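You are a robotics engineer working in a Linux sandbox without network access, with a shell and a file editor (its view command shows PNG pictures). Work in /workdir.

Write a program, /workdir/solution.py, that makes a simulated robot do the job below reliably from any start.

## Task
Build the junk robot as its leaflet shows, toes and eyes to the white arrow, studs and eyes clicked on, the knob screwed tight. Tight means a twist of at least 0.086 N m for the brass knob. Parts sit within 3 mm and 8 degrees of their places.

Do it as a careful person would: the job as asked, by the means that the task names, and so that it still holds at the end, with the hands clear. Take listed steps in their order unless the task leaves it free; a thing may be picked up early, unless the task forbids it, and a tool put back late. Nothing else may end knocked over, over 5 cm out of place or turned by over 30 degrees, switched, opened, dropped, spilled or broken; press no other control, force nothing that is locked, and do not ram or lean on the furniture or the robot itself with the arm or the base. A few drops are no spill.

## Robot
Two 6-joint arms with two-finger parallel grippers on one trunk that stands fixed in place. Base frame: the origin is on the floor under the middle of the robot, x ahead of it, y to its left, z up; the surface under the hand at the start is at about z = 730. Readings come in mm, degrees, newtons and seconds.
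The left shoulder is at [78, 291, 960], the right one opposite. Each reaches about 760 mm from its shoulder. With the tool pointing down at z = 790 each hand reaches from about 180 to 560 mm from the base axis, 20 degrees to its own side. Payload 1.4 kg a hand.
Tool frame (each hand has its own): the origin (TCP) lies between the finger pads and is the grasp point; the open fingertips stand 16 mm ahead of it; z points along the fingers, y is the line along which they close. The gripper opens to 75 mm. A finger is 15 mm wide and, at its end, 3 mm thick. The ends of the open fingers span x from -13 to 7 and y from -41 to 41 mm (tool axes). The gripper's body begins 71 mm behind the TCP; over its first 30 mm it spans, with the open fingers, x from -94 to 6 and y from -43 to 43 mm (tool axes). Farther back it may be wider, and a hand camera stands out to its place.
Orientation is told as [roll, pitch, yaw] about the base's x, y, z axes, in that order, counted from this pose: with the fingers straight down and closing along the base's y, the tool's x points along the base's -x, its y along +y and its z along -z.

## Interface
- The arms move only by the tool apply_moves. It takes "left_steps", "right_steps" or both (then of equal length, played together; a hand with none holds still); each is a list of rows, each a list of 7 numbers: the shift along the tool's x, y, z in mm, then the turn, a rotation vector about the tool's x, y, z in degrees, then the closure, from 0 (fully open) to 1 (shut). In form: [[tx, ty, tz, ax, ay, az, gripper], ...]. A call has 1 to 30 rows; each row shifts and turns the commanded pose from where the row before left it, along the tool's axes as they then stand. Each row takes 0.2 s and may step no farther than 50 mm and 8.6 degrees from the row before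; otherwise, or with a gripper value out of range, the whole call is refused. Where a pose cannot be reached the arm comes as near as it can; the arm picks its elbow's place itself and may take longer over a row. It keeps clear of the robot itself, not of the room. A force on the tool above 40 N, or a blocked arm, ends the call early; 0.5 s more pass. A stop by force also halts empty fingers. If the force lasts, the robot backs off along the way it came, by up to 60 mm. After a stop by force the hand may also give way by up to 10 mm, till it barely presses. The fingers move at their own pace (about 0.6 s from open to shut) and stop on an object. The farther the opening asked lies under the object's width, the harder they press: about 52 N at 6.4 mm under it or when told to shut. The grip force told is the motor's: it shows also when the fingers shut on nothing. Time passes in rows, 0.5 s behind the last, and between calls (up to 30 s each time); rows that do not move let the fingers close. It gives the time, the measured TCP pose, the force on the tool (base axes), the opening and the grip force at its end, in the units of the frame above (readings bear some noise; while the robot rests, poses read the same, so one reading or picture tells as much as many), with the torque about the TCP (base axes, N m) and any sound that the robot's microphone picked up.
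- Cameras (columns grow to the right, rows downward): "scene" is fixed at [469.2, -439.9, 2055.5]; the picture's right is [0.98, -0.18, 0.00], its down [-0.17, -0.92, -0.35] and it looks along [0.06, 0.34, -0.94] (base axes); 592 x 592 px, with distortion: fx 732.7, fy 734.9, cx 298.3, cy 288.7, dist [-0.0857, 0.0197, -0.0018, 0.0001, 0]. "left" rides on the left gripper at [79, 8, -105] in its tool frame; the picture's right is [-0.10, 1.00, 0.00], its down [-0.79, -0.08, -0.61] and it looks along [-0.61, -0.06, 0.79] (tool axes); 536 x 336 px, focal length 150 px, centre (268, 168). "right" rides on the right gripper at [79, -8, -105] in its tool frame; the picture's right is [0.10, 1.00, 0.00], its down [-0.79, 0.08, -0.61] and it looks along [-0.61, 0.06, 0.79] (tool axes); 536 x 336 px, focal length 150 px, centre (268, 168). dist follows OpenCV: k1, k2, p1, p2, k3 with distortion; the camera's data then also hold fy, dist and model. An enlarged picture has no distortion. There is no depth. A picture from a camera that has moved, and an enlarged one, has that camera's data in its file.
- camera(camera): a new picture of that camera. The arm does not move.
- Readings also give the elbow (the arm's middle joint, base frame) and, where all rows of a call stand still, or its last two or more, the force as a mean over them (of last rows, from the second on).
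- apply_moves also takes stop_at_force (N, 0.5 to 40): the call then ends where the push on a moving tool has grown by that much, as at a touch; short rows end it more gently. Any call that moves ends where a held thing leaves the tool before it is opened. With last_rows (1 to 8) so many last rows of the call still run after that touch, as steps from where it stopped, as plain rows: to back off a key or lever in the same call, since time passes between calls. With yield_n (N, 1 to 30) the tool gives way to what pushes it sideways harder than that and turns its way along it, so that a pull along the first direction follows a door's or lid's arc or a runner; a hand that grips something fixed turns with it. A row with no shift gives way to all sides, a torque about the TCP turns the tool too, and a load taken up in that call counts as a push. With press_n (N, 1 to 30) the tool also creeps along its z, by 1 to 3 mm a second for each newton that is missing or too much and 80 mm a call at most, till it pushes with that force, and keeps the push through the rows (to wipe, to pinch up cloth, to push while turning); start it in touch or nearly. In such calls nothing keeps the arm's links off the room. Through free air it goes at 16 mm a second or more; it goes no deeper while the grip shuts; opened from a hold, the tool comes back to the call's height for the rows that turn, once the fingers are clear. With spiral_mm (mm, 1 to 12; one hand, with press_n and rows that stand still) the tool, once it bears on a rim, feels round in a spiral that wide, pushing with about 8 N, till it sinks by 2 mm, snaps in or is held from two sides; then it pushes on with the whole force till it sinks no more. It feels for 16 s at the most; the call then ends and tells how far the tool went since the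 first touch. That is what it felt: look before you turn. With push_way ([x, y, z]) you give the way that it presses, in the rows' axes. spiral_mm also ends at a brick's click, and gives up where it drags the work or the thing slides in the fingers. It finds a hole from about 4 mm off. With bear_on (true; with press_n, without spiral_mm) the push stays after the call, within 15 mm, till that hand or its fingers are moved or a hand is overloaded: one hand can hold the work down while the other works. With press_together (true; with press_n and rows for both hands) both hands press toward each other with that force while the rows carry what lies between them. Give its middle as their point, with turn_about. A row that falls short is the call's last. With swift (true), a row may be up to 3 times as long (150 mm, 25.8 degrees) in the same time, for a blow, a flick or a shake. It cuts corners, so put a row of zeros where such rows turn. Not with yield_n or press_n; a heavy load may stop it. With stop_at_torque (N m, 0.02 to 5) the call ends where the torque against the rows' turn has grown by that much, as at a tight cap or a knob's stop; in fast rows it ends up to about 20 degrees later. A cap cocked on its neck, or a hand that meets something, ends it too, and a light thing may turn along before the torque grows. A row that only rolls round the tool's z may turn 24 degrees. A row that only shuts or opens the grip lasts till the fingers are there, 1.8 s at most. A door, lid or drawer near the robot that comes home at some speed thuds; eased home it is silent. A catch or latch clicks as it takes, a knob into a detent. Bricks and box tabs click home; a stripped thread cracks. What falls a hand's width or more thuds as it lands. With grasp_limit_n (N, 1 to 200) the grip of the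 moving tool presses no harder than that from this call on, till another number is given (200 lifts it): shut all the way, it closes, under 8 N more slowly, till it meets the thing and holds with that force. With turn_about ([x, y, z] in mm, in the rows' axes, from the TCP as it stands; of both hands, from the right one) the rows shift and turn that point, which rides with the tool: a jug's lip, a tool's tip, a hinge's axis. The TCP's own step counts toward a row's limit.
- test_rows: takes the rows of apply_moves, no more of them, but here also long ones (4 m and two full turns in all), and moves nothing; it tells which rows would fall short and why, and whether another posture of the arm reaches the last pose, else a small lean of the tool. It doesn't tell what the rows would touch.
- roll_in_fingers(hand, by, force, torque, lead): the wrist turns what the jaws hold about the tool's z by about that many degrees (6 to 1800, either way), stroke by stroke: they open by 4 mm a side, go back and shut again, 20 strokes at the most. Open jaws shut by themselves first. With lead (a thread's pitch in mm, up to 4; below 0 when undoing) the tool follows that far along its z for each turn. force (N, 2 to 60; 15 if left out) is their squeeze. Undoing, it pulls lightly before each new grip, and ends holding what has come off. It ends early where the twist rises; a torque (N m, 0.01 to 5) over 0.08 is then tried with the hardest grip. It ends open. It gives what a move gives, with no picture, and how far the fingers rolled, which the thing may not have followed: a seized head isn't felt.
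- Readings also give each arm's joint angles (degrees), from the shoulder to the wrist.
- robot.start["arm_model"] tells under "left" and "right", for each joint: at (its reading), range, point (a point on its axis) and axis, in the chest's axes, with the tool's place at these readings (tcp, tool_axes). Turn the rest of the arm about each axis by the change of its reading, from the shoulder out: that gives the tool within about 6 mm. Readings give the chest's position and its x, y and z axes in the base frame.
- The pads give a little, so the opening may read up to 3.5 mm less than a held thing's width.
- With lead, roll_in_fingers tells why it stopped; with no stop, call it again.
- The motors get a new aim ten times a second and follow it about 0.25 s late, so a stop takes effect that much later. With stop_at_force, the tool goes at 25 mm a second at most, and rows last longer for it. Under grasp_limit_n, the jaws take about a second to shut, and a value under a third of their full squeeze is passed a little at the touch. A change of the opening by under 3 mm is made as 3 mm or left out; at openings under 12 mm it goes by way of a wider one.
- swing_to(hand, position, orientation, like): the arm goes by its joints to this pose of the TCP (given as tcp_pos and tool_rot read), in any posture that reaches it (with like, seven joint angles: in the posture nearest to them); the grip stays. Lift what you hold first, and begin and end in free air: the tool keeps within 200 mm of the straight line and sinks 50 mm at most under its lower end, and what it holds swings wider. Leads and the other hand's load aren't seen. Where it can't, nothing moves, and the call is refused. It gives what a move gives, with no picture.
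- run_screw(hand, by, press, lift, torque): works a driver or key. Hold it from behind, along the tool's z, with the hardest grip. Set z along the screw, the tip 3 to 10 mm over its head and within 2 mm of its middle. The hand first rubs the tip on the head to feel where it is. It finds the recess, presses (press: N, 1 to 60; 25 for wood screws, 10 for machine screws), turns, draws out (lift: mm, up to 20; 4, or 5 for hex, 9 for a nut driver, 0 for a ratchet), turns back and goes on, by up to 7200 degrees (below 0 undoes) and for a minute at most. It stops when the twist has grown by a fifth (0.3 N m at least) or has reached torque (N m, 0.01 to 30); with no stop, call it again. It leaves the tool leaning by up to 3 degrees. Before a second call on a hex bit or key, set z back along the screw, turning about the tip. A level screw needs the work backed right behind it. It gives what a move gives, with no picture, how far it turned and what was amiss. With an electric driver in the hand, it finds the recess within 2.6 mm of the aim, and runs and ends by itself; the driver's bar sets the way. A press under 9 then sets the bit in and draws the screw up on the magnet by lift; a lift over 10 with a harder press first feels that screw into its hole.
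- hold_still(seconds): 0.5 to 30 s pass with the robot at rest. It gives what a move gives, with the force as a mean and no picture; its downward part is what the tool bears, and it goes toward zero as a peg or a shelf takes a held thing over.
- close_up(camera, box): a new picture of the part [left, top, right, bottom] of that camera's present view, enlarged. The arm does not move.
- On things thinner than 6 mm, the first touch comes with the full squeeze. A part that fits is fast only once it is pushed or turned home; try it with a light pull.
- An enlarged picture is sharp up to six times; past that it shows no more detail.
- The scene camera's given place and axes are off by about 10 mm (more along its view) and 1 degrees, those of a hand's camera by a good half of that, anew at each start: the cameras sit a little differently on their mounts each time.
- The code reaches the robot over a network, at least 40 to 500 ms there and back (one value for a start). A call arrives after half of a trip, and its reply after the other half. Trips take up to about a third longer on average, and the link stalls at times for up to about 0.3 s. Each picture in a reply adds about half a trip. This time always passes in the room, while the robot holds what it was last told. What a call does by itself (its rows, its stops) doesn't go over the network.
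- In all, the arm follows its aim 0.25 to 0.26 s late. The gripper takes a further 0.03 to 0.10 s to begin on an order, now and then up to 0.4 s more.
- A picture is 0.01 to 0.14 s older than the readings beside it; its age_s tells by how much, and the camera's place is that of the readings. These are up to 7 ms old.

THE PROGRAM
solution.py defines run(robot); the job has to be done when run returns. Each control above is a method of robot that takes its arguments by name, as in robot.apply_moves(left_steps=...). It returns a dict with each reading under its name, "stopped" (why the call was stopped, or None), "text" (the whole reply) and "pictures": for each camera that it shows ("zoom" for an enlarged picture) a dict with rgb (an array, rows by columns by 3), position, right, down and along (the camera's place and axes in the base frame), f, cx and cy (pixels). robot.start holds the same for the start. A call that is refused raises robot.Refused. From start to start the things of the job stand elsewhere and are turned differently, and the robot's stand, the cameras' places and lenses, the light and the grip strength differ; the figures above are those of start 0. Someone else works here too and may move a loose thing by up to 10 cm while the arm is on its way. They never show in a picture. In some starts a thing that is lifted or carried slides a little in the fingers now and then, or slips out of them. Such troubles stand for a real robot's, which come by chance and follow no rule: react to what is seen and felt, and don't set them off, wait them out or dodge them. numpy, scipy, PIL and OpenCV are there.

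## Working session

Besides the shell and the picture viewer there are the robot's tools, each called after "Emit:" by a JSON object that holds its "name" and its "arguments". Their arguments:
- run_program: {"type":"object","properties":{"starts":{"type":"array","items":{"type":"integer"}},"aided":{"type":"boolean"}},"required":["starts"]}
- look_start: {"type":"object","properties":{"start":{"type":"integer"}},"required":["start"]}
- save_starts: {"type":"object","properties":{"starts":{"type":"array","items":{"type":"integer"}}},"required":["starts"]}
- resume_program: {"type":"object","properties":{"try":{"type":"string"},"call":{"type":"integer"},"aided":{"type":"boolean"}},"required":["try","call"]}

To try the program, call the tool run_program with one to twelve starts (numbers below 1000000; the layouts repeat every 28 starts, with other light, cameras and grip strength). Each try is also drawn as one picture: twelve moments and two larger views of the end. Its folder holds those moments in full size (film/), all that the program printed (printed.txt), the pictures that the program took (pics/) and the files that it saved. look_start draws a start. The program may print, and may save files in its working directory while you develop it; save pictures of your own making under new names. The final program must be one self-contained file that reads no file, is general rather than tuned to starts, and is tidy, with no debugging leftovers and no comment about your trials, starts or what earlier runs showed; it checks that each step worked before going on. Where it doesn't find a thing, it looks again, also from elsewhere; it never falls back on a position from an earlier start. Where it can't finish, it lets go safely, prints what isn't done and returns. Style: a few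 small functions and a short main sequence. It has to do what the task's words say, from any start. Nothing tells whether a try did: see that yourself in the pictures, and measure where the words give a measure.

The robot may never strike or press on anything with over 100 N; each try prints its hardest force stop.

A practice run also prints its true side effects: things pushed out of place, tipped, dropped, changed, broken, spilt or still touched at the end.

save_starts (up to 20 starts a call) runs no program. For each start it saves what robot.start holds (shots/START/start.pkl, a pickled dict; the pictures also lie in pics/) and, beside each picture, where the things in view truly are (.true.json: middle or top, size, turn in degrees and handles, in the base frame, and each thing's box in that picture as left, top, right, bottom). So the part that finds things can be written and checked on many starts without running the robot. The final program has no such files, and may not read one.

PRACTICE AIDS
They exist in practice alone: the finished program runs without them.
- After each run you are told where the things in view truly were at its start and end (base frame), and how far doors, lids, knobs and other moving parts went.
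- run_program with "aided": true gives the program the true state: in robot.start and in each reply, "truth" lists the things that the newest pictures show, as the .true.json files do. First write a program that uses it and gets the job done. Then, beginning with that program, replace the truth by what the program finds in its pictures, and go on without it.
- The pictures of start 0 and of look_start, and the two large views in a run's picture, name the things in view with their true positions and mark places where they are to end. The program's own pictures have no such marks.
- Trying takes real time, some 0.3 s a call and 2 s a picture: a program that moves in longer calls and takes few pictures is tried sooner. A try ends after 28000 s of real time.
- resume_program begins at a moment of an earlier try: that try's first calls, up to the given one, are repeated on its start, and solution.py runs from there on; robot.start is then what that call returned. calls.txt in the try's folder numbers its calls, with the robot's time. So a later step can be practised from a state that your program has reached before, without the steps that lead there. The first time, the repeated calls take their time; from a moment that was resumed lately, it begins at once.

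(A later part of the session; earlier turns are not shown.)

```bash
cd /workdir/dev; cat src/7_cell.py src/8_find.py
```

```text
# ---------------------------------------------------------------- the workplace

OPEN = 16.0


class Trouble(Exception):
    """A step did not work out."""


class Part(Body):
    """One of the things of the job, with the other poses that the pictures leave open for it."""

    def __init__(self, kind):
        super().__init__(kind, None)
        self.regrips, self.doubts = 0, []


class Cell:
    """The robot and what it knows of the things around it."""

    def __init__(self, robot):
        self.scene, self.arms = Camera(robot, "scene"), []
        self.parts = [Part(k) for k in (STAND, SHOE, SHOE, REEL, REEL, CHINA, CHINA, TIN, STUD, STUD, COG, LIMB, LIMB,
                                        COLLAR, HEAD, EYEBALL, EYEBALL, DOME, BLUE, KNOB)]
        self.stand, self.tin, self.head = (next(p for p in self.parts if p.shape is k) for k in (STAND, TIN, HEAD))
        self.arms += [Arm(robot, side, self.arms) for side in ("left", "right")]
        self.board, self.fixed = None, [Body(TRUNK, np.eye(4))]

    def other(self, arm):
        return self.arms[arm is self.arms[0]]

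    def resting(self, *but):
        return [p for p in self.parts if p.T is not None and p not in but and all(p is not a.held for a in self.arms)]

    def loose(self, *kinds):
        return [p for p in self.resting(self.stand) if not p.carrier and p.shape in (kinds or [p.shape])]

    def screens(self):
        """All that may hide something from a camera."""
        bodies = [p for p in self.parts if p.T is not None] + [self.board, self.fixed[0]]
        for arm in self.arms:
            for body in arm.bodies(laden=False) + [Body(UPPER_ARM, arm.links(arm.q)[1])]:
                body.attach(arm.camera)
                bodies.append(body)
        return bodies


def way_is_free(arm, a, b, obstacles, slack):
    """Whether the straight way between two postures keeps clear; near its ends, slack will do."""
    length = abs(b - a) @ [450, 400, 350, 240, 170, 130]
    for t in RANDOM.permutation(np.linspace(0, 1, int(length / 40) + 3)[1:-1]):
        wanted = min(14, slack[0] + t * length / 15, slack[1] + (1 - t) * length / 15)
        if clearance(arm.bodies(a + t * (b - a)), obstacles) < wanted:
            return False
    return True


def escape(arm, q, obstacles):
    """Postures on a straight way from q out into the open."""
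    T, gap = arm.tool(q), clearance(arm.bodies(q), obstacles, OPEN)
    back, trials = -T[:3, 2], [(2 * gap - 5, [q])]
    along = (T @ arm.hold)[:3, 2] if arm.held else T[:3, 0] * np.sign(T[2, 0])
    for way in unit(np.array([back, Z, back + Z, back * [1, 1, 0.1], along, along + back])) if gap < OPEN else ():
        path, gaps = [q], [gap]
        while gaps[-1] < OPEN and len(path) < 14 and gaps[-1] > min(gap - 2, 1):
            ahead = arm.solve(shift(way * 10 * len(path)) @ T)
            if leeway(ahead) < -DEG:
                break
            path.append(ahead)
            gaps.append(clearance(arm.bodies(ahead), obstacles, OPEN))
            trials.append((min(gaps[1:]) + gaps[-1] - 0.3 * len(path) - 5 * max(0, min(gap, 6) - min(gaps)), list(path)))
    return max(trials, key=lambda t: t[0])[1]


def route(arm, start, goal, obstacles):
    """Joint waypoints from one posture to another around the obstacles, or None."""
    slack = [clearance(arm.bodies(q), obstacles) - 2 for q in (start, goal)]
    for attempt in range(80):
        way = [start, goal]
        if attempt:
            poses = [arm.tool(q) for q in way]
            height = max(T[2, 3] for T in poses) + RANDOM.uniform(0, min(40 * attempt, 200))
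            way[1:1] = [arm.solve(shift(Z * (height - T[2, 3])) @ T) for T in poses]
            for n, end in ((1, start), (2, goal)):
                if leeway(way[n]) < 0 or RANDOM.random() < min(attempt - 4, 7) / 10:
                    drawn_in = np.r_[end[0], RANDOM.uniform([-60, -10, 0], [0, 40, 60]) * DEG, end[4:]]
                    way[n] = end + RANDOM.uniform(0.1, 1) * (drawn_in - end)
        ends = [slack[0], *[13] * (len(way) - 2), slack[1]]
        if all(clearance(arm.bodies(q), obstacles) >= 14 for q in way[1:-1]) and all(
                way_is_free(arm, way[n], way[n + 1], obstacles, ends[n:n + 2]) for n in range(len(way) - 1)):
            return way[1:]
    return None


def travel(cell, arm, goal, ask=True):
    """Take an arm to a posture; if asked, the other arm makes room where it has to."""
    other, way = cell.other(arm), None
    obstacles = cell.fixed + cell.resting() + other.bodies()
    if clearance(arm.bodies(goal), other.bodies()) > 5:
        out, home = escape(arm, arm.q, obstacles), escape(arm, goal, obstacles)[::-1]
        way = route(arm, out[-1], home[0], obstacles)
    if way is None and ask:
        park(cell, other, ask=False)
        return travel(cell, arm, goal, ask=False)
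    if way is None:
        raise Trouble(f"no free way for the {arm.side} arm")
    arm.bias = arm.bias * np.exp(-(norm(goal - arm.q) / 0.5) ** 2)
    for leg, pace in ((out[1:], 10), (way, 25 if arm.held else 33), (home[1:], 10)):
        if leg and arm.glide(leg, pace)["stopped"]:
            raise Trouble(f"the {arm.side} arm was stopped on its way")


def park(cell, arm, ask=True):
    """Fold an arm away to its side, out of the scene camera's view of the board."""
    for swing in range(75, 0, -15):
        goal = np.array([swing * arm.sign, -25, 25, 70, 0, 0]) * DEG
        if clearance(arm.bodies(goal), cell.fixed) > 10:
            break
    if abs(goal - arm.q).max() > 3 * DEG:
        travel(cell, arm, goal, ask)


def aiming(arm, target, distance, bearing, lean, dip=0.0):
    """The posture whose camera looks at a target from a distance, the tool leaning toward a bearing."""
    R = rot(Z * bearing) @ rot(-Y * lean) @ DOWN
    sight = R @ rot(Y * dip) @ arm.mount[:3, 2]
    return arm.solve(pose(R, target - distance * sight - R @ arm.mount[:3, 3]))


def measure_mount(arm):
    """Find where a hand's camera truly sits, from its pictures of the fingers."""
    lens, shots = Body(None, arm.mount), []
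    lens.gain = arm.camera.gain
    for opening in (25, 70):
        arm.grip(opening)
        view = arm.camera.view(apply(arm.T, [0, 0, 4]), 36)
        view.camera = lens
        shots.append((view, fingers(np.eye(4), arm.gap)))
    results = []
    for _ in range(5):
        lens.T = arm.mount
        for (view, pair), doubt, reaches in zip(shots, (6, 2), ((70, 20, 8, 3), (20, 8, 4, 3))):
            score = fit([view], pair, {lens: doubt * spread(1, 0.09)}, [Body(HAND, shift(Z * 8))], reaches).min()
        results.append((score, lens.T))
    score, arm.mount = max(results, key=lambda r: r[0])
    arm.refresh()
    return score


def learn_errors(arm):
    """Fit the arm's error model to the places where its camera was found."""
    scale = np.r_[25, 25, 3, [3 * DEG] * 6, np.array([0.01, 2, 3, 6, 6, 0.01]) * DEG, spread(1, 0.4)]

    def misses(x):
        return np.array([twist(arm.links(q, x * scale)[-1] @ arm.mount, T) / spread(1, 0.23) for q, T in arm.sightings])

    x = arm.errors / scale
    for _ in range(4):
        now = misses(x)
        trust = 1 / np.sqrt(1 + (norm(now) / max(2 * np.median(norm(now)), 3)) ** 4)[:, None]
        J = np.array([((misses(x + 1e-3 * e) - now) * trust).ravel() / 1e-3 for e in np.eye(len(x))])
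        x = x - np.linalg.solve(J @ J.T + np.eye(len(x)), J @ (now * trust).ravel() + x)
    arm.errors, arm.bias = x * scale, np.zeros(6)
    arm.refresh()


def calibrate(cell, arm):
    """Look at the board from many sides and learn how the arm's readings are off."""
    marks, wanted = [cell.board] + cell.resting(), 12
    for attempt in range(2000):
        known = len(arm.sightings)
        target = apply(cell.board.T, RANDOM.uniform([-130, -80, 0], [130, 80, 0]))
        bearing = heading(target - arm.shoulder) + (known > 1) * RANDOM.uniform(0.2, 1.3) * (-1) ** (known // 3)
        q = aiming(arm, target, RANDOM.uniform(220, 420), bearing, RANDOM.uniform(-15, 25 + 40 * (known > 2)) * DEG,
                   RANDOM.uniform(15, 35) * DEG)
        berth = 70 if known < 3 else 35
        if leeway(q) < 2 * DEG or clearance(arm.bodies(q), cell.fixed + cell.resting(), berth) < berth:
            continue
        travel(cell, arm, q)
        view, start, results = arm.camera.view(target, 170), arm.camera.T, []
        if known < 2:
            balance(cell, [view])
        doubt = 16 if known == 0 else 6 if known < 4 else 3
        for _ in range(4):
            arm.camera.T = start
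            reach = int(view.f * doubt / 60) + 7
            scores = fit([view], marks, {arm.camera: doubt * spread(1, 0.17)}, cell.screens(), (reach, reach // 3, 4, 3))
            results.append((np.sort(scores)[-6:].mean(), arm.camera.T))
            if results[-1][0] > 0.6:
                break
        score, found = max(results, key=lambda r: r[0])
        log(arm.side, "sight", len(results), score, twist(start, found))
        if score > 0.5:
            arm.sightings.append((arm.q, found))
            learn_errors(arm)
        if len(arm.sightings) == wanted:
            log(arm.errors[:3], arm.errors[3:15] / DEG, arm.errors[15:18], arm.errors[18:] / DEG)
            return
    raise Trouble(f"the {arm.side} camera does not find the board")


def log(*a):
    print(*[np.round(x, 2) if isinstance(x, (float, np.ndarray)) else x for x in a], flush=True)
# ---------------------------------------------------------------- finding things

def ground(cell, points):
    """Height of the board or the table under each point."""
    on_board = (abs(apply(inv(cell.board.T), points)[..., :2]) < BOARD.pieces[0].half[:2]).all(-1)
    return cell.board.T[2, 3] - 12 * ~on_board


def ray(view, pixels):
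    u = (pixels - view.middle) / view.f
    return np.concatenate([u, np.ones_like(u[..., :1])], -1) @ view.camera.T[:3, :3].T


def settle(cell, body, eye):
    """Slide a body along the line of sight until it lies on what is under it."""
    sight = (body.centre - eye) / (body.centre - eye)[2]
    for _ in range(3):
        points = apply(body.T, np.vstack([body.shape.cloud, body.shape.corners]))
        body.T = shift(sight * (ground(cell, points) - points[:, 2]).max()) @ body.T


def paint(view, bodies, canvas, values=None, corner=0, scale=1):
    """Draw the bodies' pieces on a canvas from far to near."""
    pieces = [(apply(b.T, p.corners), p.colour) for b in bodies for p in b.shape.pieces]
    depths = [apply(inv(view.camera.T), corners)[:, 2].min() for corners, _ in pieces]
    for n in np.argsort(depths)[::-1]:
        if depths[n] > 5:
            hull = cv2.convexHull(np.rint((view.pixels(pieces[n][0]) - corner) * scale * 8).astype(np.int32))
            cv2.fillConvexPoly(canvas, hull, values[pieces[n][1]] if values else 1, shift=3)
    return canvas


def ways_to_lie(cell, kind, place):
    """Orientations that a part may have at a place: resting on a face, or leaning over the board's edge."""
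    out = abs(apply(inv(cell.board.T), place)[:2]) - BOARD.pieces[0].half[:2]
    outward = cell.board.T[:3, out.argmax()] * np.sign(apply(inv(cell.board.T), place)[out.argmax()])
    leans = (12, 28, 45, 60) if abs(out.max()) < kind.radius < 50 or kind is LIMB and abs(out.max()) < 80 else ()
    for lean, rest in [(0, r) for r in kind.rests] + [(a, r) for a in leans for r in kind.rests if abs(r[2, 2]) > 0.99]:
        count = 1 if kind.plain and abs(rest[2, 2]) > 0.99 else int(np.clip(kind.radius * 1.3, 18, 60))
        yield lean, [rot(np.cross(Z, outward) * lean * DEG) @ rot(Z * 2 * np.pi * n / count) @ rest for n in range(count)]


def best_guesses(cell, view, maps, kind, frame):
    """For each way to lie, the pose in which a kind of part covers the colours in a frame of the picture best."""
    eye, sight = view.camera.T[:3, 3], ray(view, frame[:2] + frame[2:] / 2)
    place = eye + sight * (cell.board.T[2, 3] + min(kind.centre[2], 30) - eye[2]) / sight[2]
    density = view.f / apply(inv(view.camera.T), place)[2]
    scale = min(1, (10 + 0.45 * kind.radius) / kind.radius / density)
    half = int(1.2 * kind.radius * density * scale) + 4
    reach = half + int(0.4 * half + (frame[2:].max() / 3 + 35 * density * (kind.radius > 40)) * scale)
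    corner = view.pixels(place) - reach / scale
    names = sorted({p.colour for p in kind.pieces} - {"any"})
    crops = [cv2.warpAffine(maps[n], np.c_[2 * np.eye(2), -corner] * scale, (2 * reach, 2 * reach)) for n in names]
    values, guesses = {n: k + 1 for k, n in enumerate(names + ["any"])}, []
    for lean, turns in ways_to_lie(cell, kind, place):
        trials = []
        for R in turns:
            body = Body(kind, pose(R, place - R @ kind.centre))
            stamp = paint(view, [body], np.zeros((2 * half, 2 * half), np.uint8), values,
                          view.pixels(place) - half / scale, scale)
            masks = [np.float32(stamp == values[n]) for n in names]
            masks = [m / np.sqrt(m.sum() + 9) / sum(np.sqrt(k.sum()) for k in masks) for m in masks]
            rim = np.float32((cv2.dilate(stamp, np.ones((5, 5))) > 0) & (stamp == 0))
            masks[names.index(kind.pieces[0].colour)] -= 0.8 * rim / rim.sum()
            match = sum(cv2.matchTemplate(c, np.float32(m), cv2.TM_CCORR) for c, m in zip(crops, masks))
            _, score, _, at = cv2.minMaxLoc(match)
            body.T = shift(eye + ray(view, corner + np.add(at, half) / scale) * view.f / density - place) @ body.T
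            trials.append((score, lean, body))
        trials.sort(key=lambda t: -t[0])
        opposite = [t for t in trials if np.trace(t[2].T[:3, :3].T @ trials[0][2].T[:3, :3]) < 0]
        guesses += trials[:1] + opposite[:1]
    top = max(g[0] for g in guesses)
    return sorted([g for g in guesses if g[0] > max(0.3, top - 0.15)], key=lambda g: g[1] / 500 - g[0])[:6]


def colour_maps(cell, view, kinds):
    """For each colour of these kinds, where the picture (at half size) shows it, apart from known things."""
    sight = ray(view, np.dstack(np.meshgrid(*[np.arange(0, n, 8) for n in view.size])))
    eye = view.camera.T[:3, 3]
    below = apply(inv(cell.board.T), eye + sight * (cell.board.T[2, 3] - eye[2]) / np.minimum(sight[..., 2:], -0.01))
    known = paint(view, [b for b in cell.screens() if b is not cell.board], np.zeros(view.size[::-1], np.uint8))
    free = cv2.dilate(known, np.ones((3, 3)))[::2, ::2] == 0
    table = (abs(below[..., :2]) < [420, 230 + 120 * (TIN in kinds)]).all(-1)
    free &= table.repeat(4, 0).repeat(4, 1)[:free.shape[0], :free.shape[1]]
    tint = tints(view.smooth[::2, ::2] * view.camera.gain)
    return {name: np.float32(likeness(tint, COLOURS[name]) * free) for name in {p.colour for k in kinds for p in k.pieces}}


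def credit(views, body, screens, edge_score):
    """How believable a fitted pose is; most parts lie as they are meant to."""
    up = abs(body.T[2, 2]) if body.shape.ends_alike else body.T[2, 2]
    return edge_score * np.sqrt(colour_match(views, body, screens)) - 0.03 * (up < 0.999) - 0.03 * (up < 0.75)


def proposals(cell, view, kinds):
    """Scored poses for parts of these kinds in one picture."""
    maps, found, screens = colour_maps(cell, view, kinds), [], cell.screens()
    for kind in kinds:
        mask = cv2.morphologyEx(np.uint8(maps[kind.pieces[0].colour] > 0.5), cv2.MORPH_OPEN, np.ones((2, 2)))
        for blob in cv2.connectedComponentsWithStats(cv2.dilate(mask, np.ones((2, 2))))[2][1:] * [2, 2, 2, 2, 4]:
            depth = (cell.board.T[2, 3] - view.camera.T[2, 3]) / ray(view, blob[:2] + blob[2:4] / 2)[2]
            if not 0.6 * kind.pieces[0].radius < np.sqrt(blob[4]) * depth / view.f < 3 * kind.radius:
                continue
            for _, lean, body in best_guesses(cell, view, maps, kind, blob[:4]):
                tilt = 0.12 if lean or 0.1 < abs(body.T[2, 2]) < 0.99 else 1e-4
                for reaches in ((int(3 * view.f / depth) + 4, 4), (3, 3)):
                    settle(cell, body, view.camera.T[:3, 3])
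                    score = fit([view], [body], {body: [1.5, 1.5, 0.01, tilt, tilt, 0.1]}, screens, reaches)[0]
                found.append((credit([view], body, screens, score), body))
    return found


def overlap(a, b):
    return any(p.distance(apply(inv(b.T) @ a.T, [q.centre for q in a.shape.pieces])).min() < 1
               for p in b.shape.pieces) or clearance([a], [b]) < -3


def recognise(cell, views):
    """Give a pose to each part that has none and that shows in the views."""
    for large in (True, False):
        kinds = [k for k in dict.fromkeys(p.shape for p in cell.parts if p.T is None) if (k.radius > 30) == large]
        found = [f for view in views if kinds for f in proposals(cell, view, kinds)]
        for score, body in sorted(found, key=lambda f: -f[0]):
            lost = [p for p in cell.parts if p.T is None and p.shape is body.shape]
            if lost and score > 0.36 and not any(overlap(body, p) for p in cell.resting()):
                lost[0].T = body.T
                log("found", body.shape.name, score, body.centre, np.arccos(body.T[2, 2].clip(-1, 1)) / DEG)


def survey(cell):
    """One sharp picture of the board and its surroundings, joined from enlarged ones."""
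    camera = cell.scene
    spots = camera.pixels(apply(cell.board.T, [[x, y, z] for x in range(-380, 400, 20) for y in range(-220, 240, 20)
                                               for z in (0, 100 * (abs(x) < 260 and abs(y) < 170))]))
    spots = spots[((spots > 0) & (spots < camera.size)).all(1)]
    side = max(camera.data["f"] * 250 / norm(cell.board.centre - camera.T[:3, 3]), camera.size[0] / 6.2)
    tiles = [camera.zoom(spots.min(0) + (n + 0.5) * side, side * 0.53) for n in np.unique((spots - spots.min(0)) // side, axis=0)]
    f = min(t.f for t in tiles)
    middle = np.max([t.middle * f / t.f for t in tiles], 0)
    size = (middle + np.max([(t.size - t.middle) * f / t.f for t in tiles], 0)).astype(int)
    rgb = np.zeros((*size[::-1], 3), np.uint8)
    for t in tiles:
        warp = np.c_[np.eye(2) * f / t.f, middle - t.middle * f / t.f]
        cv2.warpAffine(t.rgb, warp, size, rgb, cv2.INTER_LINEAR, cv2.BORDER_TRANSPARENT)
    return View({"rgb": rgb, "f": f, "cx": middle[0] + 0.5, "cy": middle[1] + 0.5}, camera)


def find_board(cell):
    """The board's pose, roughly: where a grey rectangle of its size lies on the green table."""
    view, step = View(cell.scene.data, cell.scene), 6
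    places = np.dstack(np.meshgrid(np.arange(50, 900, step), np.arange(-450, 550, step), BOARD_LEVEL))
    red, blue, light = tints(view.colours(cell.scene.pixels(places)))
    green, lit = -(red + blue) / 2, (light > -0.7) & view.inside(cell.scene.pixels(places))
    grey = np.float32(np.sign(np.percentile(green[lit], 90) - 0.065 - green) * lit)
    trials = []
    for turn in np.arange(-90, 90, 2) * DEG:
        offsets = np.dstack(np.meshgrid(*[np.arange(-60, 61) * step] * 2)) @ rot(Z * turn)[:2, :2]
        outside = (abs(offsets) - BOARD.pieces[0].half[:2]).max(2)
        _, score, _, at = cv2.minMaxLoc(cv2.filter2D(grey, -1, np.select([abs(outside + 20) < 20, abs(outside - 20) < 20], [1.0, -1.0])))
        trials.append((score, pose(rot(Z * turn), places[at[1], at[0]])))
    T = max(trials, key=lambda t: t[0])[1]
    T = T if T[:3, 1] @ T[:3, 3] > 0 else T @ pose(rot(Z * np.pi))
    cell.board = Body(BOARD, T)
    cell.fixed += [cell.board, Body(TABLE, T), Body(SURROUNDS, T)]


def balance(cell, views):
    """Set a camera's gain so that the board looks middle grey."""
    colours = np.vstack([surface(view, cell.board, cell.screens())[0] for view in views])
    views[0].camera.gain *= 128 / np.median(colours, 0)


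def align_scene(cell):
    """Correct the scene camera's pose on the board's edges, then find the parts."""
    whole, start, trials = cell.scene.view(cell.board.centre, 360), cell.scene.T, []
    for _ in range(4):
        cell.scene.T = start
        score = fit([whole], [cell.board], {cell.scene: [7, 7, 15, .012, .012, .015]}, cell.screens(), (40, 12, 4, 3))
        trials.append((score[0], cell.scene.T))
    cell.scene.T = max(trials, key=lambda t: t[0])[1]
    views = [survey(cell)]
    log("board", fit(views, [cell.board], {cell.scene: [5, 5, 8, .004, .004, .002]}, cell.screens(), (6, 4, 3)))
    balance(cell, views)
    recognise(cell, views)
```

```bash
cd /workdir/dev; cat src/9a_plan.py src/9b_skill.py
```

```text
# ---------------------------------------------------------------- choosing grips

class Seat:
    """Where a part belongs: on which host, at what pose there, and how far its peg stands out from that."""

    def __init__(self, kind, host, place, peg, R=EYE):
        self.kind, self.host, self.local, self.peg, self.part = kind, host, pose(R, place), peg, None
        self.level = R[2, 2] < 0.5
        self.turns = [(pose(rot(Z * spin * DEG)) @ about(kind.centre, Y * flip), 0 if kind.plain else abs(spin) / 140)
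                      for spin in range(-kind.swing, kind.swing + 1, 15) for flip in (0, np.pi)[:1 + kind.ends_alike]]

    def at(self, out=0.0):
        """The part's pose when it is so far out along the peg."""
        return self.host.T @ self.local @ shift(Z * out)


class Grip:
    """One way for an arm to take a part: the tool's pose in the part's frame, and the width there."""

    def __init__(self, arm, local, width):
        self.arm, self.local, self.width = arm, local, width


def strain(q):
    """How unwelcome a posture is."""
    spare = leeway(q)
    return np.where(spare < 0, np.inf, np.exp(-abs(spare) / (6 * DEG)) + 0.15 * q[..., 4] ** 2 + 0.045 * q[..., 5] ** 2)


def tool_on(point, bearing, lean):
    """The tool's pose, in a part's frame, for taking it at a point."""
    R = rot(Z * (bearing + 90) * DEG) @ rot(-Y * lean * DEG) @ DOWN
    return pose(R, point - R @ [3 * -R[2, 0] - 0.5, 0, 11 if point[2] < 15 else 6])


@cache
def catalogue(kind):
    """All grips on a kind of part: tool poses, widths, and a number shared by those that differ only by its symmetry."""
    entries, part = [], [Body(kind, np.eye(4))]
    for point, width, bearings in kind.grips:
        for bearing in [0] if bearings is ALL_ROUND else np.r_[bearings, np.add(bearings, 180)]:
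            for lean in np.arange(-180, 180, 7.5):
                tools = (shift(Z * lift) @ tool_on(point, bearing, lean) for lift in (0, 2))
                tool = next((T for T in tools if clearance(fingers(T, width + 10) + [Body(HAND, T)], part, 1) >= 1), None)
                spins = () if tool is None else np.arange(0, 360, 15) * DEG if bearings is ALL_ROUND else [0]
                entries += [(pose(rot(Z * spin)) @ tool, width, len(entries) + n * (not kind.plain))
                            for n, spin in enumerate(spins)]
    return [np.array(column) for column in zip(*entries)]


class Chances:
    """What each grip of the catalogue costs each arm on a part that lies at T, leaving aside what is around it."""

    def __init__(self, cell, kind, T):
        self.arms, self.T, (self.tools, self.widths, _) = cell.arms, T, catalogue(kind)
        upward = T[2] @ self.tools
        i = np.flatnonzero((abs(upward[:, 1]) < 0.55) & (upward[:, 2] < -0.45))
        tools, spans = T @ self.tools[i], np.ones((len(i), 1, 3))
        spans[:, 0, 1] = self.widths[i] / 2 + 7
        tips = box((-7, 6), (-1, 1), (16,)) * spans @ tools[:, :3, :3].swapaxes(1, 2) + tools[:, None, :3, 3]
        self.lifts, self.costs = np.zeros(len(upward)), np.full((2, len(upward)), np.inf, np.float32)
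        self.lifts[i] = lifts = (ground(cell, tips) + 1.8 - tips[..., 2]).max(1, initial=0)
        tools[:, 2, 3] += lifts
        for costs, arm in zip(self.costs, cell.arms):
            costs[i] = (0.7 * strain(arm.solve(tools)) + 0.3 * strain(arm.solve(shift(Z * 25) @ tools))
                        + 1.2 * (1 + tools[:, 2, 2]) + abs(tools[:, 2, 1]) + np.where(lifts < 5, 0.1 * lifts, np.inf))
        self.costs = (self.costs + 0.3 * (self.widths != self.widths[0])).ravel()

    def grip(self, n):
        side, n = divmod(n, len(self.tools))
        return Grip(self.arms[side], shift(self.T[2, :3] * self.lifts[n]) @ self.tools[n], self.widths[n])

    def ranked(self):
        return [(self.costs[n], self.grip(n)) for n in np.argsort(self.costs)[:np.isfinite(self.costs).sum()]]


def room(cell, grip, T, part, spare):
    """The clearance of an arm that has a part at T between its fingers, with spare mm of opening."""
    bodies = grip.arm.bodies(grip.arm.solve(T @ grip.local), grip.width + spare, False)
    return clearance(bodies, cell.fixed + cell.resting(part), 9)


def crowding(cell, grip, T, part):
    """How unwelcome a grip is for what lies around it."""
    above = room(cell, grip, shift(Z * 8) @ T, part, 12) if room(cell, grip, T, part, 12) > 1 else 0
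    return np.inf if above < 2 else 0.15 * (9 - above)


def seat_costs(arm, tools, seat):
    """What it costs an arm to seat a part with each of its turns and each of these grips, leaving aside what is around."""
    turns, extra = map(np.array, zip(*seat.turns))
    tip, tools = seat.at(seat.peg + 12), turns[:, None] @ tools
    askew = np.arcsin(unit(tip[:3, 3] - arm.shoulder) @ tip[:3, 2])
    strains = strain(arm.solve(tip @ tools.reshape(-1, 4, 4))).reshape(tools.shape[:2])
    return strains + 2 * (1 + tools[..., 2, 2]) ** 2 + 2 * askew ** 2 + extra[:, None] + norm(tools[..., :2, 3]) ** 2 / 1000


def mountings(cell, grip, part, seat):
    """The cheapest way to seat a part held so: cost, the part's turn on the seat, and how far out it is let go."""
    best, costs = (np.inf, None, None), seat_costs(grip.arm, grip.local, seat)[:, 0]
    fall = np.clip(seat.peg - 20, 0, 40)
    for n in np.argsort(costs):
        if costs[n] >= min(best[0], 5):
            break
        turn, reached = seat.turns[n][0], np.inf
        for out in np.linspace(seat.peg + 12, 0, int(seat.peg / 15) + 3):
            T = seat.at(out) @ turn
            if leeway(grip.arm.solve(T @ grip.local)) < 0 or room(cell, grip, T, part, 6) < (3 if out and fall else 0.5):
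                break
            reached = out
        if reached <= fall and costs[n] + reached / 30 < best[0]:
            best = costs[n] + reached / 30, turn, reached
    return best


def free_places(cell, part, count):
    """Poses in which a part could be laid on the board, clear of the others."""
    kind, places, others = part.shape, [], cell.resting(part)
    for _ in range(count * 10):
        R = rot(Z * RANDOM.uniform(0, 2 * np.pi)) @ rot(Y * np.pi * RANDOM.integers(1 + kind.ends_alike))
        if part.T[2, 2] < 0.5 and not kind.ends_alike:
            R = R @ kind.rests[RANDOM.integers(len(kind.rests))]
        spot = apply(cell.board.T, [*RANDOM.uniform(-1, 1, 2) * (BOARD.pieces[0].half[:2] - min(kind.radius, 45) - 8), 0])
        T = pose(R, spot - R @ kind.centre * [1, 1, 0] - Z * (kind.corners @ R[2]).min())
        if len(places) < count and norm((spot - cell.stand.centre)[:2]) > 110 and clearance([Body(kind, T)], others) > 14:
            places.append(T)
    return places


def cheapest_chain(steps, finish):
    """The cheapest (place, grip) pairs that lead from place 0 to a finish: take, lay down, take, and so on."""
    levels = [finish]
    for _ in range(3 * (len(steps) > 1)):
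        levels.append((steps[1:] + (steps[1:] + levels[-1]).min(1)[:, None]).min(0) + 0.8)
    hops = np.argmin([(steps[0] + level).min() for level in levels])
    chain = [(0, np.argmin(steps[0] + levels[hops]))]
    for level in levels[:hops][::-1]:
        place = 1 + np.argmin(steps[1:, chain[-1][1]] + (steps[1:] + level).min(1))
        chain += [(place, chain[-1][1]), (place, np.argmin(steps[place] + level))]
    return chain


def way_to_seat(cell, part, seat, places):
    """The cost of bringing a part to its seat, the first grip, and where that lays it down (None: on the seat)."""
    chances, (tools, _, sorts) = [Chances(cell, part.shape, T) for T in [part.T] + places], catalogue(part.shape)
    steps, sorts = np.float32([c.costs for c in chances]), np.r_[sorts, sorts + len(sorts)]
    finish = np.float32([seat_costs(arm, tools, seat).min(0) for arm in cell.arms]).ravel()
    best, checked = (9.0, None, None), set()

    def cost():
        return sum(steps[pair] for pair in chain) + 0.4 * (len(chain) - 1) + finish[last]

    for attempt in range(400):
        chain = cheapest_chain(steps, finish)
        last = chain[-1][1]
        if cost() > best[0] - 0.1 - 0.005 * attempt:
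            break
        for place, n in set(chain) - checked:
            extra = crowding(cell, chances[place].grip(n), chances[place].T, part)
            steps[place, n] += extra
            steps[place] += min(extra, 0.1) * (place > 0)
        if sorts[last] not in checked:
            finish[sorts == sorts[last]] = mountings(cell, chances[chain[-1][0]].grip(last), part, seat)[0]
        checked |= {*chain, sorts[last]}
        if cost() < best[0]:
            best = cost(), chances[0].grip(chain[0][1]), chances[chain[1][0]].T if len(chain) > 1 else None
    return best


def next_move(cell, seat):
    """Which part to take, by which grip (None: it has to be dragged), and where to lay it for a new grip."""
    loose = cell.loose(seat.kind)
    moves = [(*way_to_seat(cell, part, seat, []), part) for part in loose]
    if min(move[0] - move[3].regrips for move in moves) > 2.2:
        moves += [(*way_to_seat(cell, part, seat, free_places(cell, part, 250)), part) for part in loose]
    cost, grip, T, part = min(moves, key=lambda move: move[0])
    log("  plan", cost)
    return part, grip, T


def way_aside(cell, part, holds):
    """The best of these grips (with their costs) for laying a part down in easy reach, and where."""
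    places = np.array(free_places(cell, part, 250))
    far = sum(norm(places[:, :3, 3] - arm.shoulder) for arm in cell.arms) / 250 + 2 * (1 - abs(places[:, 2, 2]))
    far += angle(places[:, :3, 0], cell.stand.T[:3, 0]) * (part.shape is HEAD)
    far += 9 * (norm(places[:, :3, 3] - part.T[:3, 3]) < 80) * (not part.carrier)
    costs = np.array([cost + far + strain(grip.arm.solve(places @ grip.local)) for cost, grip in holds])
    for n in np.argsort(costs, axis=None)[:min(np.isfinite(costs).sum(), 300)]:
        grip, T = holds[n // len(places)][1], places[n % len(places)]
        if crowding(cell, grip, T, part) < 0.5:
            return grip, T
    raise Trouble(f"no free place for the {part.shape.name}")


def free_grips(cell, part, most):
    """Some grips, with their costs, that take a part where it lies."""
    found = []
    for cost, grip in Chances(cell, part.shape, part.T).ranked():
        cost += crowding(cell, grip, part.T, part) if len(found) < most else np.inf
        found += [(cost, grip)] * int(cost < np.inf)
    return found


def best_drag(cell, part):
    """An arm and two tool poses between which a fingertip, set on a part, draws it to a better place; or None."""
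    skin, corners, trials = apply(part.T, part.shape.skin[:, :3]), box((-6.5, 5.5), (-2.5, 2.5), (16,)), []
    for point in apply(part.T, [handle[0] for handle in part.shape.grips]):
        top = np.r_[point[:2], skin[norm((skin - point)[:, :2]) < 6, 2].max()]
        for arm in cell.arms * 600:
            bearing, (aside, way, roll) = heading(top - arm.shoulder), RANDOM.uniform(-1, 1, 3)
            lean = np.interp(norm((top - arm.shoulder)[:2]), [400, 740], [0, 64]) + RANDOM.uniform(-10, 10)
            R = rot(Z * (bearing + 0.3 * aside)) @ rot(-Y * lean * DEG) @ DOWN @ rot(Z * 1.3 * roll)
            start = pose(R, top - R @ corners[np.argmin(corners @ R[2])])
            pull = rot(Z * (bearing + 1.2 * way)) @ -X * RANDOM.uniform(25, 90)
            far = min(norm((top + pull - a.shoulder)[:2]) for a in cell.arms)
            climbs = ground(cell, top + pull * 1.2) > max(ground(cell, top), top[2] - 10)
            cost = max(far - 630, 0) / 25 + norm(pull) / 100 + strain(arm.solve(start)) + strain(arm.solve(shift(pull) @ start))
            trials += [(cost, arm, start, pull)] * int(cost < np.inf and not climbs)
    for _, arm, start, pull in sorted(trials, key=lambda t: t[0])[:400]:
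        if all(clearance(arm.bodies(arm.solve(shift(step) @ start), 0.1), cell.fixed + cell.resting(part), 3) >= 3
               and clearance([Body(part.shape, shift(step) @ part.T)], cell.resting(part), 1) > -3
               for step in np.linspace(0 * pull, pull, 5)):
            return arm, start, shift(pull) @ start
    return None


def best_turn(cell, seat):
    """By how much to turn the stand so that an arm works well at a seat."""
    stand, start, best = cell.stand, cell.stand.T, (np.inf, 0)
    point, width, bearings = seat.kind.grips[0]
    samples = [Grip(arm, tool_on(np.add(point, Z), bearing + back, lean), width) for arm in cell.arms for lean in (30, 42)
               for bearing in bearings or [0] for back in (0, 180)[:1 + bool(bearings)]]
    for turn in sorted(np.arange(-180, 180, 12) * DEG, key=abs):
        bother = 0.6 * (turn != 0) + 0.3 * abs(turn)
        if bother + 0.3 < best[0]:
            stand.T = start @ pose(rot(Z * turn))
            costs = sorted(min(mountings(cell, grip, None, seat)[0], 3) for grip in samples)
            best = min(best, (bother + 0.7 * costs[0] + 0.3 * costs[1 + len(costs) // 12], turn))
    stand.T = start
    log("  best turn", best[0], best[1] / DEG)
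    return best[1]


def turning_grip(cell, wanted):
    """The grip that turns the stand most of the wanted way, and how far that is: by its posts, later by the tin's lid."""
    stand, start, trials = cell.stand, cell.stand.T, []
    for cost, grip in Chances(cell, STAND, start).ranked():
        for turn in np.linspace(0, wanted, int(abs(wanted) / (12 * DEG)) + 2):
            stand.T = start @ pose(rot(Z * turn))
            effort = strain(grip.arm.solve(stand.T @ grip.local))
            if (grip.local[2, 3] > 100) != cell.tin.rides(stand) or effort == np.inf or room(cell, grip, stand.T, stand, 12) < 3:
                break
            trials += [(cost + effort + 2 * abs(wanted - turn), grip, turn)] * int(turn != 0)
    stand.T = start
    if not trials:
        raise Trouble("no grip that turns the stand")
    return min(trials, key=lambda t: t[0])[1:]


def watch(cell, arm, worker, postures, point):
    """Bring an arm's camera to where it sees a point that the other arm works at, from another side."""
    work = [b for q in postures for b in worker.bodies(q)]
    own = point - (worker.tool(postures[0]) @ worker.mount)[:3, 3]
    spots = point + 7 * np.vstack([EYE, -EYE, 0 * X])
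    screens, best = cell.resting() + worker.bodies(postures[0], laden=False), (-np.inf, None)
    for n in range(1500):
        if n > 250 and best[1] is not None:
            break
        bearing = heading(point - arm.shoulder) + RANDOM.uniform(-1.2, 1.2)
        aside = rot(Z * bearing) @ Y * RANDOM.uniform(-90, 90)
        q = aiming(arm, point + aside, RANDOM.uniform(150, 300), bearing, RANDOM.uniform(10, 95) * DEG,
                   RANDOM.uniform(5, 35) * DEG) if n else arm.q
        if leeway(q) < 0:
            continue
        camera = arm.tool(q) @ arm.mount
        sight = point - camera[:3, 3]
        worth = min(np.sin(angle(sight, own)), 0.9) - norm(sight) / 400 + 0.2 * (n == 0)
        if worth + 1 > best[0] and angle(sight, camera[:3, 2]) < 40 * DEG:
            worth += visible(camera[:3, 3], spots, screens + arm.bodies(q)).mean()
            if worth > best[0] and clearance(arm.bodies(q), cell.fixed + cell.resting() + work, 20) >= 20:
                best = worth, q
    if best[1] is None:
        raise Trouble("no place from which to watch")
    if best[1] is not arm.q:
        travel(cell, arm, best[1])
# ---------------------------------------------------------------- handling parts

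def locate_hand(cell, arm, point):
    """Correct an arm's pose on the board and the things that its camera sees around a point."""
    view = arm.camera.view(point, 130)
    scores = fit([view], [cell.board] + cell.resting(), {arm.camera: spread(1.2, 0.3)}, cell.screens(), (8, 4, 3))
    arm.believe_camera()
    snap("hand", cell, [view], [cell.board] + cell.resting())
    return view


def measure(cell, arm, part, doubt):
    """Correct a loose part's pose on a hand's picture of it."""
    before, view = part.T, arm.camera.view(part.centre, part.shape.radius + 10)
    turn = doubt * min(50 / part.shape.radius, 2)
    free = {part: flat(doubt, turn) if abs(part.T[2, 2]) > 0.9999 else spread(doubt, turn), arm.camera: spread(0.5, 0.15)}
    bodies = [part] + [p for p in cell.resting(part) if p.rides(part)]
    score = fit([view], bodies, free, cell.screens(), (int(doubt * min(14, 500 / part.shape.radius)) + 4, 6, 3))[0]
    arm.believe_camera()
    log("  sees", score, colour_match([view], part, cell.screens()), twist(before, part.T) / spread(1, 1))
    snap("see", cell, [view], bodies)
    return score


def pick(cell, grip, part):
    """Close the fingers on a part."""
    arm = grip.arm
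    spare = next((s for s in (24, 18) if room(cell, grip, part.T, None, s + 4) > 1), 12)
    arm.opening = arm.gap = min(grip.width + spare, 75)
    travel(cell, arm, arm.solve(shift(Z * 25) @ part.T @ grip.local))
    locate_hand(cell, arm, part.centre)
    for height, doubt in ((7, 2.0), (0, 0.7)):
        measure(cell, arm, part, doubt)
        arm.go(shift(Z * height) @ part.T @ grip.local, 10, free=height > 0)
    arm.trim(part.T @ grip.local, [Z * 12], Z, 1.2, 0.9)
    arm.grip(0, grasp_limit_n=25)
    log("  gap", arm.gap, grip.width, arm.force)
    if abs(arm.gap - grip.width) > 4.5:
        raise Trouble(f"the {part.shape.name} is not between the fingers")
    arm.held = part
    part.attach(arm.camera)
    part.T = shift(-arm.T[:3, 1] * (arm.hold @ grip.local)[1, 3]) @ part.T


def check_hold(cell, arm):
    """Measure how the part sits in the fingers."""
    part, before = arm.held, arm.hold
    view = arm.camera.view(part.centre, part.shape.radius + 8)
    score = fit([view], [part], {part: spread(1.5, min(3, 120 / part.shape.radius))}, cell.screens(), (24, 8, 4, 3))[0]
    log("  hold", score, twist(before, arm.hold) / spread(1, 1))
    snap("hold", cell, [view], [part])


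def lift(cell, grip, part):
    log("take", part.shape.name, grip.arm.side, "lean", angle(grip.local[:3, 2], -Z) / DEG * np.sign(-grip.local[2, 0]), part.centre)
    pick(cell, grip, part)
    grip.arm.go(shift(Z * 25) @ grip.arm.T, 12)
    check_hold(cell, grip.arm)
    grip.local = inv(grip.arm.hold)


def let_go(cell, arm, carrier=None):
    """Open the fingers as far as there is room."""
    part, gap = arm.held, arm.gap
    part.attach(carrier)
    arm.held = None
    arm.grip(next((gap + s for s in (18, 12) if clearance(fingers(arm.T, gap + s + 3), cell.resting(part)) > 0), gap + 8))


def withdraw(cell, arm):
    """Draw a hand back into the open."""
    way = escape(arm, arm.q, cell.fixed + cell.resting() + cell.other(arm).bodies())[1:]
    if way:
        arm.glide(way, 10)


def lay_down(cell, arm, T):
    part = arm.held
    travel(cell, arm, arm.solve(shift(Z * 18) @ T @ inv(arm.hold)))
    locate_hand(cell, arm, part.centre)
    check_hold(cell, arm)
    arm.go(shift(-Z) @ T @ inv(arm.hold), 7, free=False)
    log("  laid", twist(T, part.T) / spread(1, 1), arm.force)
    let_go(cell, arm)
    part.T, part.regrips = shift((part.centre - apply(T, part.shape.centre)) * [1, 1, 0]) @ T, part.regrips + 1
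    withdraw(cell, arm)
    measure(cell, arm, part, 2.0)


def drag(cell, part, arm, start, end):
    """Draw a part along under a fingertip, then look where it has got to."""
    log("drag", part.shape.name, arm.side, start[:3, 3], end[:3, 3], arm.solve(start) / DEG)
    arm.opening = arm.gap = 1.0
    travel(cell, arm, arm.solve(shift(Z * 22) @ start))
    locate_hand(cell, arm, part.centre)
    before = part.T
    measure(cell, arm, part, 2.0)
    moved = shift(apply(part.T @ inv(before), start[:3, 3]) - start[:3, 3])
    arm.go(shift(Z * 7) @ moved @ start, 8)
    arm.trim(shift(Z * 7) @ moved @ start, [Z * 16], Z, 1.5, 6)
    arm.go(shift(Z * -14) @ moved @ start, 8, free=False)
    log("  down", twist(moved @ start, arm.T)[:3], arm.force)
    snap("drag", cell, [arm.camera.view(part.centre, 80)], [part])
    arm.glide([arm.solve(shift(step - Z * 14) @ moved @ start) for step in np.linspace(0, twist(start, end)[:3], 6)], 8, False)
    log("  drawn", twist(moved @ end, arm.T)[:3], arm.force)
    snap("drag", cell, [arm.camera.view(part.centre, 80)], [part])
    arm.go(shift(Z * 45) @ arm.T, 12)
    part.T = None
    look_round(cell)


def look_round(cell):
    for arm in cell.arms:
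        park(cell, arm)
    recognise(cell, [survey(cell)])


def turn_stand(cell, turn):
    """Slide the stand round on the spot."""
    stand, goal = cell.stand, heading(cell.stand.T[:, 0]) + turn
    for _ in range(6):
        wanted = wrap(goal - heading(stand.T[:, 0]))
        if abs(wanted) < 7 * DEG:
            return
        grip, turn = turning_grip(cell, wanted)
        log("turn stand", grip.arm.side, turn / DEG, wanted / DEG)
        pick(cell, grip, stand)
        arm, start, tool = grip.arm, stand.T, grip.arm.T
        arm.glide([arm.solve(about(start[:3, 3], Z * t) @ tool) for t in np.linspace(0, turn, 9)[1:]], 12, False)
        let_go(cell, arm)
        stand.T = pose(rot(Z * heading(stand.T[:, 0])), [*stand.T[:2, 3], start[2, 3]])
        measure(cell, arm, stand, 2.5)
        withdraw(cell, arm)
    raise Trouble("the stand does not turn")
```

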